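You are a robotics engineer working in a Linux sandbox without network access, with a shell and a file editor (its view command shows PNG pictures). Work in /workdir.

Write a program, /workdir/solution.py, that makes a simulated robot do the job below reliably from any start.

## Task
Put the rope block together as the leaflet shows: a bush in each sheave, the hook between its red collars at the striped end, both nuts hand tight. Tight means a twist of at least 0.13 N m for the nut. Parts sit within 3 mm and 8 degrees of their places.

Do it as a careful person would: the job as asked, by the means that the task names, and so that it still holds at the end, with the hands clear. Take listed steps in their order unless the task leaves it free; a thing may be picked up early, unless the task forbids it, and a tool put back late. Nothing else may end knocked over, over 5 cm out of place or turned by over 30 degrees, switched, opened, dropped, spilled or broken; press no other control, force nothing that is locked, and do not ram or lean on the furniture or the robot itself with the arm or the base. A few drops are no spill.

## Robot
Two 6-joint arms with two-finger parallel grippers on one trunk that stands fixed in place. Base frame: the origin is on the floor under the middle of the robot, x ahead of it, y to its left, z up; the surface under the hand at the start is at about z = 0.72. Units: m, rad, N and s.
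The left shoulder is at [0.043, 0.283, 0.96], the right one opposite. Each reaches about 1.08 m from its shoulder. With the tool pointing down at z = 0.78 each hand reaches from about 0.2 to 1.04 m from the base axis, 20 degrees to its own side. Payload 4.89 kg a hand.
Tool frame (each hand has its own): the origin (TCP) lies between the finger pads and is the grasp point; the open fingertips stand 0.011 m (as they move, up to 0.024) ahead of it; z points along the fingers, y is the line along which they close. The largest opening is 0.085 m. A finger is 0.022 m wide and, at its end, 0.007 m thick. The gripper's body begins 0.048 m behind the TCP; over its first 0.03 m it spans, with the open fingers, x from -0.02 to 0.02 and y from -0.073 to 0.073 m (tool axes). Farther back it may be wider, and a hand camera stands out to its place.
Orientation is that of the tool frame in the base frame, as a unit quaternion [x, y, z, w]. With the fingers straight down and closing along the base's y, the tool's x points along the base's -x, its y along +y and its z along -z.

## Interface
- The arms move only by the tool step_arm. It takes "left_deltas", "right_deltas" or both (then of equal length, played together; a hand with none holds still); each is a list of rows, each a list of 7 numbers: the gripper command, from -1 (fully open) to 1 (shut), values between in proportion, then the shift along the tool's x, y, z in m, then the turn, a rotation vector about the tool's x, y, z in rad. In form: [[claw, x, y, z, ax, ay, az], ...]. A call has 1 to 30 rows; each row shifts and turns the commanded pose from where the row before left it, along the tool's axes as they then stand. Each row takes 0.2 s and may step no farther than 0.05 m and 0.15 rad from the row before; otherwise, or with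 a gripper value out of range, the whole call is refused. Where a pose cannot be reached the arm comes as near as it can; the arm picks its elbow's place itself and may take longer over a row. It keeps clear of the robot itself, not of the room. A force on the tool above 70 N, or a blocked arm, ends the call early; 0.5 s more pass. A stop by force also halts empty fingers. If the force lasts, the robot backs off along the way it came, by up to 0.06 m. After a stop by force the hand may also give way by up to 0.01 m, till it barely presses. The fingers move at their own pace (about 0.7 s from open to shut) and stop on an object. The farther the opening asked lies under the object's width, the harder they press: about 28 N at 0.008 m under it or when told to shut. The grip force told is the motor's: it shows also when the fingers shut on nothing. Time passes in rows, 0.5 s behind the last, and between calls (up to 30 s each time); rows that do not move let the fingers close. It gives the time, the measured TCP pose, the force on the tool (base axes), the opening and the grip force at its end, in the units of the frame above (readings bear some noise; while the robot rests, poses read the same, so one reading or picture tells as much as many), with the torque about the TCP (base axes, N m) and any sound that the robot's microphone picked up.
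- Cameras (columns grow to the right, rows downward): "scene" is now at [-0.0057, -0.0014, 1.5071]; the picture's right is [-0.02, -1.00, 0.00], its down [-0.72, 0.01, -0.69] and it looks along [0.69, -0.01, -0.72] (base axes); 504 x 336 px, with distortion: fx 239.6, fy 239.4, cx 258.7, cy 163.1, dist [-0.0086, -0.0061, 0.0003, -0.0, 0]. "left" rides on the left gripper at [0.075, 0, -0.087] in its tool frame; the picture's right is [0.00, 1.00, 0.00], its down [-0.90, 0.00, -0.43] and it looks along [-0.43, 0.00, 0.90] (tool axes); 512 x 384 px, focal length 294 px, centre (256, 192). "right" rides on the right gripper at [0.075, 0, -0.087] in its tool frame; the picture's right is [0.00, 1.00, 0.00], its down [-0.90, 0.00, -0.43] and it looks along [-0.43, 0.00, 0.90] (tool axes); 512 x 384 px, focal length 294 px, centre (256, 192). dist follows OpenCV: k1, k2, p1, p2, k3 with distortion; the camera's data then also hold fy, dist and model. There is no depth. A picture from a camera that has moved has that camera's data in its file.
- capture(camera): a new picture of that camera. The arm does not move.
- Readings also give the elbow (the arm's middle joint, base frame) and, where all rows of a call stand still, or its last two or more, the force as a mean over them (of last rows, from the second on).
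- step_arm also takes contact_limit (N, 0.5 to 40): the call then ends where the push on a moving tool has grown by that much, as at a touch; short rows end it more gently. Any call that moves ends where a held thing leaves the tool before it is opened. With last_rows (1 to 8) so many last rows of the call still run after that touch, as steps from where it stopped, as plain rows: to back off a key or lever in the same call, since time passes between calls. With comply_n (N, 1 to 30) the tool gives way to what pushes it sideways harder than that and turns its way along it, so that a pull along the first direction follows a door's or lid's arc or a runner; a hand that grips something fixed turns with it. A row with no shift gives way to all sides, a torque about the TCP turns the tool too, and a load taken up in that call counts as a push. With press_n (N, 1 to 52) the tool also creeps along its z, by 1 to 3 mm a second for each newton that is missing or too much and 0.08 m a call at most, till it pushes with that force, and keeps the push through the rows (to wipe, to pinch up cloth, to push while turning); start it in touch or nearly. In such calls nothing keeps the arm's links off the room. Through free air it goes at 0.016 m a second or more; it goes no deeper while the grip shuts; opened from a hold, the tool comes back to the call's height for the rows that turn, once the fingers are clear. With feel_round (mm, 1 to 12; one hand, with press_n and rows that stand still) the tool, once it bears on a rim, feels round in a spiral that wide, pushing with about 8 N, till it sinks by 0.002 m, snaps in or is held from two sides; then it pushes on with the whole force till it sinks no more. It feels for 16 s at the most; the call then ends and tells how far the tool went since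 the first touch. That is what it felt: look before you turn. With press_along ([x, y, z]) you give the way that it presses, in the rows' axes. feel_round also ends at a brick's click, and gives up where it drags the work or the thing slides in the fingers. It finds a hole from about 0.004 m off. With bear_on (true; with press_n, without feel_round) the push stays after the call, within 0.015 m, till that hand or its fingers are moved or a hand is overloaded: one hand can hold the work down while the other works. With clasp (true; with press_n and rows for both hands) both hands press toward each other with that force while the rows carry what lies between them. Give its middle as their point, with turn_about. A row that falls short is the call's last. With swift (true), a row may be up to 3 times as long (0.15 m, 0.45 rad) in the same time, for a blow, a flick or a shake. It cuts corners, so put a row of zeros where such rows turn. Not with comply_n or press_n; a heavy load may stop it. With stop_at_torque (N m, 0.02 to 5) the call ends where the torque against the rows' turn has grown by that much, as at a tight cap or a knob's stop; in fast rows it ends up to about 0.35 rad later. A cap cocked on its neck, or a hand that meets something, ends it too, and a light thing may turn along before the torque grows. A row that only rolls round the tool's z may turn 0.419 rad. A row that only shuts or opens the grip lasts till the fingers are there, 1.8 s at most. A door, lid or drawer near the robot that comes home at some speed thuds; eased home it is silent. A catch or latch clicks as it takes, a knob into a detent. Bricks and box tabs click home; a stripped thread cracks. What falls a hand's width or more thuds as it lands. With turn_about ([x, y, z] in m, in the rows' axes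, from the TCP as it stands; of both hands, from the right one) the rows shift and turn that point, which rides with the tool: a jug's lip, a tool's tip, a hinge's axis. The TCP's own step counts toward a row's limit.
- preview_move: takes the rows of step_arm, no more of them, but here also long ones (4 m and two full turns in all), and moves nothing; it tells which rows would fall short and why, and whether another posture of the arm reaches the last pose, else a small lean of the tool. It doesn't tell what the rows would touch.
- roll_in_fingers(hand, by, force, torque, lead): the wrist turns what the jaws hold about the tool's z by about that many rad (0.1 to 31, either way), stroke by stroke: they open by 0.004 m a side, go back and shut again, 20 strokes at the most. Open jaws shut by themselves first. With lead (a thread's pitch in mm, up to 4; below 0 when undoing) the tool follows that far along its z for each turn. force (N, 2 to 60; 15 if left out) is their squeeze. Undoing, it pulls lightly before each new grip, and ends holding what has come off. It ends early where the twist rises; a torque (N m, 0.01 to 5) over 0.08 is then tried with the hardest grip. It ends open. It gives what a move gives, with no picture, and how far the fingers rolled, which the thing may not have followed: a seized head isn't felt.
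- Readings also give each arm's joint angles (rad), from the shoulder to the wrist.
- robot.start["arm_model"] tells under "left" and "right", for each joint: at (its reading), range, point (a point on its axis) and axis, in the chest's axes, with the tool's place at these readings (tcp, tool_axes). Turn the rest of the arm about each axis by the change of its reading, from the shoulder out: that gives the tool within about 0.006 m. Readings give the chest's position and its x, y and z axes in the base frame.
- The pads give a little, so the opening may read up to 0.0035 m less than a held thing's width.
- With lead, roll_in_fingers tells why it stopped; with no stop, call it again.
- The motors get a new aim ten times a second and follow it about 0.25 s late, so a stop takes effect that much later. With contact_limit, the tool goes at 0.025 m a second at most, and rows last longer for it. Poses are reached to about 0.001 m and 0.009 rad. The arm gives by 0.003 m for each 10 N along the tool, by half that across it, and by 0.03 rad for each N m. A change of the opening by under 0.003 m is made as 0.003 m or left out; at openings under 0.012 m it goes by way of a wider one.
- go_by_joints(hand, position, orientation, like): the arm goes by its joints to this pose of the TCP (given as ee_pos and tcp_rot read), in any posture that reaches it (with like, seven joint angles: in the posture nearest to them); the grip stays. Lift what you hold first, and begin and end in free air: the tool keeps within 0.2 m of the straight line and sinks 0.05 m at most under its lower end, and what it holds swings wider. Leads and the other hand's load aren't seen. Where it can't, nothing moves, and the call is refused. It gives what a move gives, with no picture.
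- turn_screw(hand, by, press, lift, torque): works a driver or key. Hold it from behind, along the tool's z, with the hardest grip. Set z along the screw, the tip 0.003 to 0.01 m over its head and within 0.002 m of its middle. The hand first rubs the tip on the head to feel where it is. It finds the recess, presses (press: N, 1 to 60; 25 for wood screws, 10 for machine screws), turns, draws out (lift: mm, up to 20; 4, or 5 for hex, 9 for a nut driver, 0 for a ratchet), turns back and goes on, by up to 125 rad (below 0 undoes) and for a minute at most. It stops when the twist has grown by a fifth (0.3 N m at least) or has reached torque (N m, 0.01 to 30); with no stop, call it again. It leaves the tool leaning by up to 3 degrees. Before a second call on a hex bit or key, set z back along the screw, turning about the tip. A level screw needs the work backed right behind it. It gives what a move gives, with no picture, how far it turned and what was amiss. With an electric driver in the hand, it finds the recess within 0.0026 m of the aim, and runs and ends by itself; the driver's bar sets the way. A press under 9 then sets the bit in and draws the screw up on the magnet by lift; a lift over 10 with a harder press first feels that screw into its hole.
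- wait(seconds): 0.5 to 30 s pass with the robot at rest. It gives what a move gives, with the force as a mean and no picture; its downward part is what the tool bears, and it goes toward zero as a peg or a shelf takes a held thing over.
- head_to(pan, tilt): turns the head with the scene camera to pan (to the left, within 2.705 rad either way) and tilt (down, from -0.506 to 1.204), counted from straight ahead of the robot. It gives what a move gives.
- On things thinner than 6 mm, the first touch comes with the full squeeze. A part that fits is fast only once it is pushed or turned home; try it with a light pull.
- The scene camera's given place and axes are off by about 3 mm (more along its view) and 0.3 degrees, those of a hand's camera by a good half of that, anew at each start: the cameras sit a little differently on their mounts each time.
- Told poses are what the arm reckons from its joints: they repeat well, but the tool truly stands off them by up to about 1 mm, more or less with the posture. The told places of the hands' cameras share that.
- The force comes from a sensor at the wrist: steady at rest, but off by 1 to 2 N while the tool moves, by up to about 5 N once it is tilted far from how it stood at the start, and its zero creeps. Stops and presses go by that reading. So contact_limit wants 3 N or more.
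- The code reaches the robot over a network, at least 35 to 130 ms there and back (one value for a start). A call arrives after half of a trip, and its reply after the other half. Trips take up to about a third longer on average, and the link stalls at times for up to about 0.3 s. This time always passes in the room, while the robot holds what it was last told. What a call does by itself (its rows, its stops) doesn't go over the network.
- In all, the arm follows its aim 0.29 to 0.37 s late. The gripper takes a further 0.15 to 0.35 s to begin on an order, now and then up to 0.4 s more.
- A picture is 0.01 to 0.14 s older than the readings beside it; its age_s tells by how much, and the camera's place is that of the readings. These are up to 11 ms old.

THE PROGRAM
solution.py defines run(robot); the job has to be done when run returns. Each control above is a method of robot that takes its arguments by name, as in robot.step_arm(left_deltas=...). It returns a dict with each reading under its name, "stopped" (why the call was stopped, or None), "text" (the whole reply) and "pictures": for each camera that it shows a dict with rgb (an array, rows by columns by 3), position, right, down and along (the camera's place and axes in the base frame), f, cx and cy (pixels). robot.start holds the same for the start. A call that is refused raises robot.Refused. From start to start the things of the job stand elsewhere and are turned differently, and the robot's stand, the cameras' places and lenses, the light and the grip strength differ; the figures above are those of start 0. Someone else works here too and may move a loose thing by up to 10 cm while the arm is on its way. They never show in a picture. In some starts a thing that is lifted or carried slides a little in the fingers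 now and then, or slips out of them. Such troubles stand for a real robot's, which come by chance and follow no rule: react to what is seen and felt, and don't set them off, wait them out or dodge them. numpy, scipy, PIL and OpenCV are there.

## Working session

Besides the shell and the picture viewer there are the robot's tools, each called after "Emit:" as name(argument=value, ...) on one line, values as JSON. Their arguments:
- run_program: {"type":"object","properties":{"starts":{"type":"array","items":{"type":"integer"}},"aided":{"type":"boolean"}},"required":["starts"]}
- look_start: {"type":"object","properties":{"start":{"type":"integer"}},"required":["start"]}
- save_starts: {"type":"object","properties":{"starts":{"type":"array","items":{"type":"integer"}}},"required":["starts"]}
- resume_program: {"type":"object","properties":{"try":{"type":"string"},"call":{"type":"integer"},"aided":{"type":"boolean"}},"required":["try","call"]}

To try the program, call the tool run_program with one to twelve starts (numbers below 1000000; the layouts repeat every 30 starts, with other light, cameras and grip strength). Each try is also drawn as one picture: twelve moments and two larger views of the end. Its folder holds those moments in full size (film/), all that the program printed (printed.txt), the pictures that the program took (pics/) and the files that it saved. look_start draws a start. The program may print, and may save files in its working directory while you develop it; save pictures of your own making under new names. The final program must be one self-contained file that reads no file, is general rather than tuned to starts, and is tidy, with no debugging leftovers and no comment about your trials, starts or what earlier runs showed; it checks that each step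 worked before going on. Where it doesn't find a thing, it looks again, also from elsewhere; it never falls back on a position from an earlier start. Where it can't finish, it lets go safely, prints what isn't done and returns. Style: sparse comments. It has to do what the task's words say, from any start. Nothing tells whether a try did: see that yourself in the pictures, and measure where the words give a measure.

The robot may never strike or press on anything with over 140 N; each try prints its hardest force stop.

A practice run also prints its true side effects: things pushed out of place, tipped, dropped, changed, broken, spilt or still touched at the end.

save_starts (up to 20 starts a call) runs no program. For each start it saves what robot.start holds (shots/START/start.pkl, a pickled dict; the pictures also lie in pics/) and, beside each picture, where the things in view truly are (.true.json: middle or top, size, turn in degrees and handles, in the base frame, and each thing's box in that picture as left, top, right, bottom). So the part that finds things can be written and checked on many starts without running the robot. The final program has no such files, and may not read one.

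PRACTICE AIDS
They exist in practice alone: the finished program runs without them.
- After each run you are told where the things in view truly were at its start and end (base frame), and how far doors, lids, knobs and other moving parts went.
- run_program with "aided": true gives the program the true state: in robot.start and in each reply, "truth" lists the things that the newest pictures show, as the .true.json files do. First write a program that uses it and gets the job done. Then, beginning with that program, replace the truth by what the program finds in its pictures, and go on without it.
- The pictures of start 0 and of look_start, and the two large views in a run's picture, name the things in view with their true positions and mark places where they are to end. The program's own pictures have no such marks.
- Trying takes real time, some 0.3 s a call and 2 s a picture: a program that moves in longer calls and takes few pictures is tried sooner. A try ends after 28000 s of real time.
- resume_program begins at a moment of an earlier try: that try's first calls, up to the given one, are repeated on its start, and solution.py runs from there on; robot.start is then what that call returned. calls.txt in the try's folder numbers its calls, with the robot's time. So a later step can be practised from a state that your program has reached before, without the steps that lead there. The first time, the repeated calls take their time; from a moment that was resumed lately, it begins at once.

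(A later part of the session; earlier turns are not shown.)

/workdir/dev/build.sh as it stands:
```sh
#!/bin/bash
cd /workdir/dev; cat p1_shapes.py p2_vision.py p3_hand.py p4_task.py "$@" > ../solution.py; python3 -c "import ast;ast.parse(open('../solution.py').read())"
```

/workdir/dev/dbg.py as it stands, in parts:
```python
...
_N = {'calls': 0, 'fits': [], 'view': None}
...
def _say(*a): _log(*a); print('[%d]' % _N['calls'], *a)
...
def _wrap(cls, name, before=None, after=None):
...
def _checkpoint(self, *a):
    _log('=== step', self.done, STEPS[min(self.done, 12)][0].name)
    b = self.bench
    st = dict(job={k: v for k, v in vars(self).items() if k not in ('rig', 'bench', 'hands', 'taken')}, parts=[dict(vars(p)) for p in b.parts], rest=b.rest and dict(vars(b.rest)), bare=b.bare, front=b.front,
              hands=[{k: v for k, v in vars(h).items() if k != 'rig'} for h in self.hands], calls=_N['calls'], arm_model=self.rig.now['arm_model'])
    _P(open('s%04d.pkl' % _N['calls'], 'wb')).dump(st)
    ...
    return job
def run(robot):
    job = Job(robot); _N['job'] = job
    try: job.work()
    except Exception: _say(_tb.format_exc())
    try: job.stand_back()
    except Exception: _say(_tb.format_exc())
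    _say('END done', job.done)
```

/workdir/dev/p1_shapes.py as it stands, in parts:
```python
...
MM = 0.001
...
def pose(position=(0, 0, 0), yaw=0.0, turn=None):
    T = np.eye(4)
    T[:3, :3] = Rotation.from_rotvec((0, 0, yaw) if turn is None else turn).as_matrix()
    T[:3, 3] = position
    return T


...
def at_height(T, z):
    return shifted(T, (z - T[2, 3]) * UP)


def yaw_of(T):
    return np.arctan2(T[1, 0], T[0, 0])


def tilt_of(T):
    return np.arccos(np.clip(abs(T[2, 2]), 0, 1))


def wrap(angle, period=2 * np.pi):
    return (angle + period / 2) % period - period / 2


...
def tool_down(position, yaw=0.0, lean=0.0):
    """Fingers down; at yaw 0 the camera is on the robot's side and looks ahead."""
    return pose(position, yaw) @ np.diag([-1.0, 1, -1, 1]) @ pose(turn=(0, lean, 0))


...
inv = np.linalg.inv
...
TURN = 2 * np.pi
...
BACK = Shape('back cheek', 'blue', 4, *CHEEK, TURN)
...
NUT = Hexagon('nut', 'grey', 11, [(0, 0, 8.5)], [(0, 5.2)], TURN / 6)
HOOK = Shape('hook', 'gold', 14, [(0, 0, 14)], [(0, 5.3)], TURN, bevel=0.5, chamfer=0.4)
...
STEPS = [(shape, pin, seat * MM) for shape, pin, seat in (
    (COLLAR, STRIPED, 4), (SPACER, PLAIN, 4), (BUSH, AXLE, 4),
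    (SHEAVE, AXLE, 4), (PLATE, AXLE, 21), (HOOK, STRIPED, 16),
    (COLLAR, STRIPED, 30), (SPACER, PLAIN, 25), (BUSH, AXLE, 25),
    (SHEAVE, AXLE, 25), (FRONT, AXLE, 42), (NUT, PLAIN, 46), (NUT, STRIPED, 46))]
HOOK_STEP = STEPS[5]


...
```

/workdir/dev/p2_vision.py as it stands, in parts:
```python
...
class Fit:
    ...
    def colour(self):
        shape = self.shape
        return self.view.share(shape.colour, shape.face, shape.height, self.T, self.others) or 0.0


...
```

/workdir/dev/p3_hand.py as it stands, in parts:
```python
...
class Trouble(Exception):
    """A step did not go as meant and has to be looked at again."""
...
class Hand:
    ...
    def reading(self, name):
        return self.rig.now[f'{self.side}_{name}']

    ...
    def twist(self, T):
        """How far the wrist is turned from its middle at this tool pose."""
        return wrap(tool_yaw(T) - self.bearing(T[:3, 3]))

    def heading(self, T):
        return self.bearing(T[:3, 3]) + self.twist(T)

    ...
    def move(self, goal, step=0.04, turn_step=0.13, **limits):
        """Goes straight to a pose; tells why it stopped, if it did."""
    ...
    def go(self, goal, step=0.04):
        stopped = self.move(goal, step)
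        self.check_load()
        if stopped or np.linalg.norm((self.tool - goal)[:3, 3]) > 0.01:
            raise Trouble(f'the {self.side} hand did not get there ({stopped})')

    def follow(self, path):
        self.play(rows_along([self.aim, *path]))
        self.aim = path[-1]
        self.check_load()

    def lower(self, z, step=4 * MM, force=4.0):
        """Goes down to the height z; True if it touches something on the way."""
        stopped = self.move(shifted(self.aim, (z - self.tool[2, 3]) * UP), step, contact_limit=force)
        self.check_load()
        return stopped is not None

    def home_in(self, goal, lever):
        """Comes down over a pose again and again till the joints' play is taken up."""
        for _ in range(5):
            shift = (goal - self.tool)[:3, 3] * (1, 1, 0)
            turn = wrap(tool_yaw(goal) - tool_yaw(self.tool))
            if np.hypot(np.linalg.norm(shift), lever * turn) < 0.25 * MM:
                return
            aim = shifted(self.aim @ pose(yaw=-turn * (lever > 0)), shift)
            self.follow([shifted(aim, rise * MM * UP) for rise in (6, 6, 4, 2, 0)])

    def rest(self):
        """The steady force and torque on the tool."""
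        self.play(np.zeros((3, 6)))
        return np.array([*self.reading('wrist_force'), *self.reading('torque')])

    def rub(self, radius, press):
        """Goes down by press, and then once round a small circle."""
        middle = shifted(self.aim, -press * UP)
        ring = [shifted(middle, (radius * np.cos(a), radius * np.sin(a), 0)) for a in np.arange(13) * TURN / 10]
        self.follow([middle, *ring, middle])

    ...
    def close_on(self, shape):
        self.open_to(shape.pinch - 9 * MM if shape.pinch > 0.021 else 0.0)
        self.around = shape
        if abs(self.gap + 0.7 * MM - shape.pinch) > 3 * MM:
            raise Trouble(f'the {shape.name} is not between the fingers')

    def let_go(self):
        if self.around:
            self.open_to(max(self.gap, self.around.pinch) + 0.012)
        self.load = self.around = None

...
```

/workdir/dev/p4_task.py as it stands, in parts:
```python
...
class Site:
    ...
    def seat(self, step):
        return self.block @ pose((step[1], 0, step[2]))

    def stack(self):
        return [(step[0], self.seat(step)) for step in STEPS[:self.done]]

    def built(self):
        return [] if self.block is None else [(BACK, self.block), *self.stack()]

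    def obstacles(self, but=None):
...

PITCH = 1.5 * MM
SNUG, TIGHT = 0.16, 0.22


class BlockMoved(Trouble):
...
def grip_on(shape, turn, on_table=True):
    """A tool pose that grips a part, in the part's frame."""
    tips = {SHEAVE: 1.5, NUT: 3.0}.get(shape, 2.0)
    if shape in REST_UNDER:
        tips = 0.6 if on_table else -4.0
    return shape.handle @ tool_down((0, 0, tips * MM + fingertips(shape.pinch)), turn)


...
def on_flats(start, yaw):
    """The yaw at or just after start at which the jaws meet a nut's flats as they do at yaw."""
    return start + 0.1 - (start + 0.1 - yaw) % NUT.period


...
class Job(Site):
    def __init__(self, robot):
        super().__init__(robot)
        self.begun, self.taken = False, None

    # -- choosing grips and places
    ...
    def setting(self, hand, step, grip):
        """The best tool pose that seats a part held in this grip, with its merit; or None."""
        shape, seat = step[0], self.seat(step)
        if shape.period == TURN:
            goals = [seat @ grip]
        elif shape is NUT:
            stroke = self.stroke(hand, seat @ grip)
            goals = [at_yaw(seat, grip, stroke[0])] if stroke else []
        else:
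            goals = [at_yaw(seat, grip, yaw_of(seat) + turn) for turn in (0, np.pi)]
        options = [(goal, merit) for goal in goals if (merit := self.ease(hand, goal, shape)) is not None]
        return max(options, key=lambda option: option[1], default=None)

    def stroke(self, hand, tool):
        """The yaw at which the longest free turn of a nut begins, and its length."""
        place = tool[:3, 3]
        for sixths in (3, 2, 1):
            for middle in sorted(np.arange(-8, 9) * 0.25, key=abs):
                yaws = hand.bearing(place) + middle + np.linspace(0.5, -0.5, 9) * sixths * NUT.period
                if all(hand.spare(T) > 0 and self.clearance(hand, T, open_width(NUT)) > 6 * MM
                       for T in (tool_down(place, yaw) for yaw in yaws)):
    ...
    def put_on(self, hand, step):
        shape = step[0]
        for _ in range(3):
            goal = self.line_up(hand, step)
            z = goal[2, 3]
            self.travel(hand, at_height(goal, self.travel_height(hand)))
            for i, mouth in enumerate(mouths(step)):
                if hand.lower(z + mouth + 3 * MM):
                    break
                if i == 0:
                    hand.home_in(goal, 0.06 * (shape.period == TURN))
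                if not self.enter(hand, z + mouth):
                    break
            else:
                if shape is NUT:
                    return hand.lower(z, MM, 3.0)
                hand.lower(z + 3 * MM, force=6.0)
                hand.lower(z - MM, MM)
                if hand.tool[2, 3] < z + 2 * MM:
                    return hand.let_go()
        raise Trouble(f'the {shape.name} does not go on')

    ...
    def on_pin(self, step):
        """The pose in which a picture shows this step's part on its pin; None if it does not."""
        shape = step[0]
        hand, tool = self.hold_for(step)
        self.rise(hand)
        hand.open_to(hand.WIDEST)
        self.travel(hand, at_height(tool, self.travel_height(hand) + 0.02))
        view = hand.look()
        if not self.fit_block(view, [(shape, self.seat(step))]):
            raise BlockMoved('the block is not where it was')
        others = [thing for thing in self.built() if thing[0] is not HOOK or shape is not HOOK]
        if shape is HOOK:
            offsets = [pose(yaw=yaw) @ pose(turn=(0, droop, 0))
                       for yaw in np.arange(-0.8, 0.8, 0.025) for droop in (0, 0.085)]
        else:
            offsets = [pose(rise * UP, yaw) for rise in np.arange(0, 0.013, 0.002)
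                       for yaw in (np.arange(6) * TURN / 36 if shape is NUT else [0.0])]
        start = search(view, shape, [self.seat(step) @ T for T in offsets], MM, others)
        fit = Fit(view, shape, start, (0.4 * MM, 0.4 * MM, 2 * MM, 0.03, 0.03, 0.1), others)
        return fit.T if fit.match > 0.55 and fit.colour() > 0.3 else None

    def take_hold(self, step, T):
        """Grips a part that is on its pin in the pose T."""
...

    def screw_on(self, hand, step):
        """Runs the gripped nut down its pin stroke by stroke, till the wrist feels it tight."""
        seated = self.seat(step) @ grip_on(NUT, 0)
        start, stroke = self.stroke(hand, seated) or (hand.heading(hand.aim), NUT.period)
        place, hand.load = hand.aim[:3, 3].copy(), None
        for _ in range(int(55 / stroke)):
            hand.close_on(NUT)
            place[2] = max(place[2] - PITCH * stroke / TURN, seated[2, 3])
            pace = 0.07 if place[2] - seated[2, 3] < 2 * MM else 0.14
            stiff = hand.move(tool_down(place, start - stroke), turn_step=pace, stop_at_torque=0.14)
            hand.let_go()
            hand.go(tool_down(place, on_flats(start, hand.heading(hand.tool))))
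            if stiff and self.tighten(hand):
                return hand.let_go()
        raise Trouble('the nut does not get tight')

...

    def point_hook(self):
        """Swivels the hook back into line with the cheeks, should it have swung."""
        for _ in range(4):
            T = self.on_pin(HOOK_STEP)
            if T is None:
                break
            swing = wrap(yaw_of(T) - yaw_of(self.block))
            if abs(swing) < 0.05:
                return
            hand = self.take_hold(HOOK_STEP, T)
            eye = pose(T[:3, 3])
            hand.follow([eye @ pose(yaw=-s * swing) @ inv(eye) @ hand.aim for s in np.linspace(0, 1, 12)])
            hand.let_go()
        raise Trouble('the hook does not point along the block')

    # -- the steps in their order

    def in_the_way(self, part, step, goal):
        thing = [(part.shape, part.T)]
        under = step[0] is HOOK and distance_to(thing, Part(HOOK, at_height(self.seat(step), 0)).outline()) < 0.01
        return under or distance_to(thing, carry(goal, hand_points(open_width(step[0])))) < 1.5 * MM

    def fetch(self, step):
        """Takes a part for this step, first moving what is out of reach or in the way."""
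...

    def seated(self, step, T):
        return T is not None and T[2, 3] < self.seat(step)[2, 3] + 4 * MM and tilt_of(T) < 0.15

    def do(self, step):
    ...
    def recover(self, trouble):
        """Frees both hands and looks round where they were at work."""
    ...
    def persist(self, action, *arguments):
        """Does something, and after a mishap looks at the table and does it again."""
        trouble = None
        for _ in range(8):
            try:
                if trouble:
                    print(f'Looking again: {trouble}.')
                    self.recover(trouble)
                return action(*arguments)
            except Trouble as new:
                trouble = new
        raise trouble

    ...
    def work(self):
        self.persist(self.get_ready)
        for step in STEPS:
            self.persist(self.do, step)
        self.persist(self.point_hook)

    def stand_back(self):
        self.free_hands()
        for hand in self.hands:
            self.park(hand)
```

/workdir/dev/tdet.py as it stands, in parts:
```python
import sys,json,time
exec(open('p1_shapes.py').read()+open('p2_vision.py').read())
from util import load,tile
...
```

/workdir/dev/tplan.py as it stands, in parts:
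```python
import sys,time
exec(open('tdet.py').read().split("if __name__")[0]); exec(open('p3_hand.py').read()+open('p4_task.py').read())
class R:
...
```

```bash
cd /workdir/dev && for f in p1_shapes p2_vision p3_hand p4_task; do cp $f.py old/${f}_v016.py; done
python3 - <<'EOF'
import re
def sub(path, old, new):
    s = open(path).read()
    assert s.count(old) == 1, (path, s.count(old), old)
    open(path, 'w').write(s.replace(old, new))

sub('p1_shapes.py', "HOOK_STEP = STEPS[5]\n", "HOOK_STEP, NUT_STEPS = STEPS[5], STEPS[-2:]\n")
sub('p3_hand.py', '''        """Comes down over a pose again and again till the joints' play is taken up."""
        for _ in range(5):''', '''        """Comes down over a pose anew, so that the joints' play is taken up."""
        for _ in range(2):''')
sub('p3_hand.py', "lever * turn) < 0.25 * MM:", "lever * turn) < 0.45 * MM:")

sub('p4_task.py', '''PITCH = 1.5 * MM
SNUG, TIGHT = 0.16, 0.22
''', '''PITCH = 1.5 * MM
# A nut counts as tight at this mean twist (N m) over so many readings.
TIGHT = ((0.22, 3), (0.19, 6), (0.16, 14))
''')
sub('p4_task.py', "tips = 0.6 if on_table else -4.0", "tips = -0.2 if on_table else -4.0")
sub('p4_task.py', '''        self.begun, self.taken = False, None
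''', '''        self.begun, self.taken, self.tight = False, None, []
''')
sub('p4_task.py', '''                hand.lower(z + 3 * MM, force=6.0)
                hand.lower(z - MM, MM)
''', '''                for _ in range(4):
                    if not hand.lower(z + 3 * MM, 3 * MM):
                        break
                    hand.rub(MM, 0.0)
                hand.lower(z - MM, MM)
''')
sub('p4_task.py', "fit.match > 0.55 and fit.colour() > 0.3 else None", "fit.match > 0.5 and fit.colour() > 0.3 else None")
s = open('p4_task.py').read()
a, b = s.index('    def screw_on('), s.index('    def point_hook(')
s = s[:a] + '''    def screw_on(self, hand, step, leave=0.0):
        """Runs the gripped nut down stroke by stroke, till this much is left or it is tight."""
        seated = self.seat(step) @ grip_on(NUT, 0)
        start, stroke = self.stroke(hand, seated) or (hand.heading(hand.aim), NUT.period)
        place, hand.load = hand.aim[:3, 3].copy(), None
        for _ in range(int(55 / stroke)):
            hand.close_on(NUT)
            place[2] = max(place[2] - PITCH * stroke / TURN, seated[2, 3])
            left = place[2] - seated[2, 3]
            stiff = hand.move(tool_down(place, start - stroke), turn_step=0.14 if leave else 0.07,
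                              stop_at_torque=0.14)
            hand.let_go()
            if left < leave:
                return False
            hand.go(tool_down(place, on_flats(start, hand.heading(hand.tool))))
            if stiff and self.tighten(hand):
                hand.let_go()
                return True
        raise Trouble('the nut does not get tight')

    def tighten(self, hand):
        """Turns a nut on in small steps; True once the wrist bears a steady twist."""
        free, twists = np.mean([hand.rest()[5] for _ in range(3)]), [0.0] * 14
        hand.close_on(NUT)
        for _ in range(30):
            hand.follow([hand.aim @ pose(yaw=0.025)] * 4)
            twists.append(hand.reading('torque')[2] - free)
            if any(np.mean(twists[-count:]) > least for least, count in TIGHT):
                return True
        return False

''' + s[b:]
a, b = s.index('    def point_hook('), s.index('    # -- the steps in their order')
s = s[:a] + '''    def find_hook(self):
        """The hook's pose on its pin, and how far it has swung out of line."""
        T = self.on_pin(HOOK_STEP)
        if T is None:
            raise Trouble('the hook is not to be seen on its pin')
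        return T, wrap(yaw_of(T) - yaw_of(self.block))

    def point_hook(self):
        """Swivels the hook into line with the cheeks while the nuts are still loose."""
        for _ in range(3):
            T, swing = self.find_hook()
            if abs(swing) < 0.04:
                return
            hand = self.take_hold(HOOK_STEP, T)
            eye = pose(T[:3, 3])
            hand.follow([eye @ pose(yaw=-s * swing) @ inv(eye) @ hand.aim for s in np.linspace(0, 1, 12)])
            hand.let_go()

''' + s[b:]
open('p4_task.py', 'w').write(s)
sub('p4_task.py', '''    def seated(self, step, T):
        return T is not None and T[2, 3] < self.seat(step)[2, 3] + 4 * MM and tilt_of(T) < 0.15
''', '''    def seated(self, step, T, play=5.5 * MM):
        return T is not None and T[2, 3] < self.seat(step)[2, 3] + play and tilt_of(T) < 0.15
''')
sub('p4_task.py', '''        if shape is NUT:
            self.screw_on(hand, step)
        if not self.seated(step, self.on_pin(step)):
            raise Trouble(f'the {shape.name} is not in its place')
        self.done, self.begun = self.done + 1, False
''', '''        if shape is NUT:
            self.screw_on(hand, step, leave=4 * MM)
        if not self.seated(step, self.on_pin(step), (8 if shape is NUT else 5.5) * MM):
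            raise Trouble(f'the {shape.name} is not in its place')
        self.done, self.begun = self.done + 1, False

    def make_tight(self, step):
        T = self.on_pin(step)
        if T is None:
            raise Trouble('the nut is not to be seen on its pin')
        self.screw_on(self.take_hold(step, at_height(T, self.seat(step)[2, 3] + 1.5 * MM)), step)
        if not self.seated(step, self.on_pin(step), 4.5 * MM):
            raise Trouble('the nut is not down on the cheek')
        self.tight.append(step)
''')
sub('p4_task.py', '''        self.persist(self.point_hook)

''', '''        self.persist(self.point_hook)
        for step in NUT_STEPS:
            self.persist(self.make_tight, step)

''')
sub('p4_task.py', '''        for _ in range(8):
            try:
                if trouble:
                    print(f'Looking again: {trouble}.')
                    self.recover(trouble)
''', '''        for go in range(9):
            try:
                if trouble:
                    print(f'Looking again: {trouble}.')
                    self.recover(trouble)
                if go in (3, 6):
                    self.bench.parts = []
''')
EOF
sed -n '/def on_pin/,/def take_hold/p' p4_task.py
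```

```text
    def on_pin(self, step):
        """The pose in which a picture shows this step's part on its pin; None if it does not."""
        shape = step[0]
        hand, tool = self.hold_for(step)
        self.rise(hand)
        hand.open_to(hand.WIDEST)
        self.travel(hand, at_height(tool, self.travel_height(hand) + 0.02))
        view = hand.look()
        if not self.fit_block(view, [(shape, self.seat(step))]):
            raise BlockMoved('the block is not where it was')
        others = [thing for thing in self.built() if thing[0] is not HOOK or shape is not HOOK]
        if shape is HOOK:
            offsets = [pose(yaw=yaw) @ pose(turn=(0, droop, 0))
                       for yaw in np.arange(-0.8, 0.8, 0.025) for droop in (0, 0.085)]
        else:
            offsets = [pose(rise * UP, yaw) for rise in np.arange(0, 0.013, 0.002)
                       for yaw in (np.arange(6) * TURN / 36 if shape is NUT else [0.0])]
        start = search(view, shape, [self.seat(step) @ T for T in offsets], MM, others)
        fit = Fit(view, shape, start, (0.4 * MM, 0.4 * MM, 2 * MM, 0.03, 0.03, 0.1), others)
        return fit.T if fit.match > 0.5 and fit.colour() > 0.3 else None

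    def take_hold(self, step, T):
```

```bash
cd /workdir/dev && cat > ed.py <<'EOF'
def sub(path, old, new):
    s = open(path).read()
    assert s.count(old) == 1, (path, s.count(old), old)
    open(path, 'w').write(s.replace(old, new))
def between(path, a, b, new):
    s = open(path).read()
    assert s.count(a) == 1, (a, s.count(a))
    i = s.index(a); j = s.index(b, i + 1)
    open(path, 'w').write(s[:i] + new + s[j:])
EOF
python3 - <<'EOF'
from ed import *
sub('p4_task.py', '''    def stack(self):
        return [(step[0], self.seat(step)) for step in STEPS[:self.done]]

    def built(self):
        return [] if self.block is None else [(BACK, self.block), *self.stack()]
''', '''    def stack(self, but=None):
        return [(step[0], self.seat(step)) for step in STEPS[:self.done] if step is not but]

    def built(self, but=None):
        return [] if self.block is None else [(BACK, self.block), *self.stack(but)]
''')
sub('p4_task.py', "others = [thing for thing in self.built() if thing[0] is not HOOK or shape is not HOOK]", "others = self.built(but=step)")
sub('p4_task.py', "leave=4 * MM", "leave=2.5 * MM")
sub('p4_task.py', '''        self.screw_on(self.take_hold(step, at_height(T, self.seat(step)[2, 3] + 1.5 * MM)), step)
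''', '''        T = at_height(T, max(T[2, 3] - MM, self.seat(step)[2, 3]))
        self.screw_on(self.take_hold(step, T), step)
''')
s = open('p4_task.py').read()
s += '''
    def left_to_do(self):
        names = [f'putting on the {step[0].name}' for step in STEPS[self.done:]]
        return names + ['tightening a nut'] * (len(NUT_STEPS) - len(self.tight))


def run(robot):
    job = Job(robot)
    try:
        job.work()
        print('The rope block is put together and both nuts are hand tight.')
    except Exception as error:
        print(f'Stopped: {error}. Not done: {", ".join(job.left_to_do())}.')
    for _ in range(3):
        try:
            return job.stand_back()
        except Trouble as trouble:
            print(f'The hands are not clear yet: {trouble}.')
'''
open('p4_task.py', 'w').write(s)
between('dbg.py', 'def run(robot):', "    _say('END", '''_jinit = Job.__init__
def _job_init(self, robot): _N['job'] = self; _jinit(self, robot)
Job.__init__ = _job_init
_work = Job.work
def _traced(self):
    try: _work(self)
    except Exception: _say(_tb.format_exc()); raise
Job.work = _traced
_wrap(Job, 'make_tight', _checkpoint)
_run = run
def run(robot):
    _run(robot); job = _N['job']
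''')
sub('dbg.py', "if k not in ('rig', 'bench', 'hands', 'taken')", "if k not in ('rig', 'bench', 'hands', 'taken', 'tight')")
EOF
cat > e2.py <<'EOF'
_work2 = Job.work
def _recheck(self):
    _work2(self)
    _say('hook swing %.1f' % np.degrees(self.find_hook()[1]))
    for step in NUT_STEPS:
        T = self.on_pin(step); y0 = wrap(yaw_of(T) - yaw_of(self.block), NUT.period)
        hand = self.take_hold(step, at_height(T, self.seat(step)[2, 3])); hand.let_go(); n = _N['calls']
        self.tighten(hand); n = _N['calls'] - n; hand.let_go()
        T = self.on_pin(step)
        _say('recheck: calls', n, 'turned %.1f' % np.degrees(wrap(yaw_of(T) - yaw_of(self.block) - y0, NUT.period)))
Job.work = _recheck
EOF
./build.sh dbg.py e2.py; tail -5 dbg.py
```

```text
_wrap(Job, 'make_tight', _checkpoint)
_run = run
def run(robot):
    _run(robot); job = _N['job']
    _say('END done', job.done)
```

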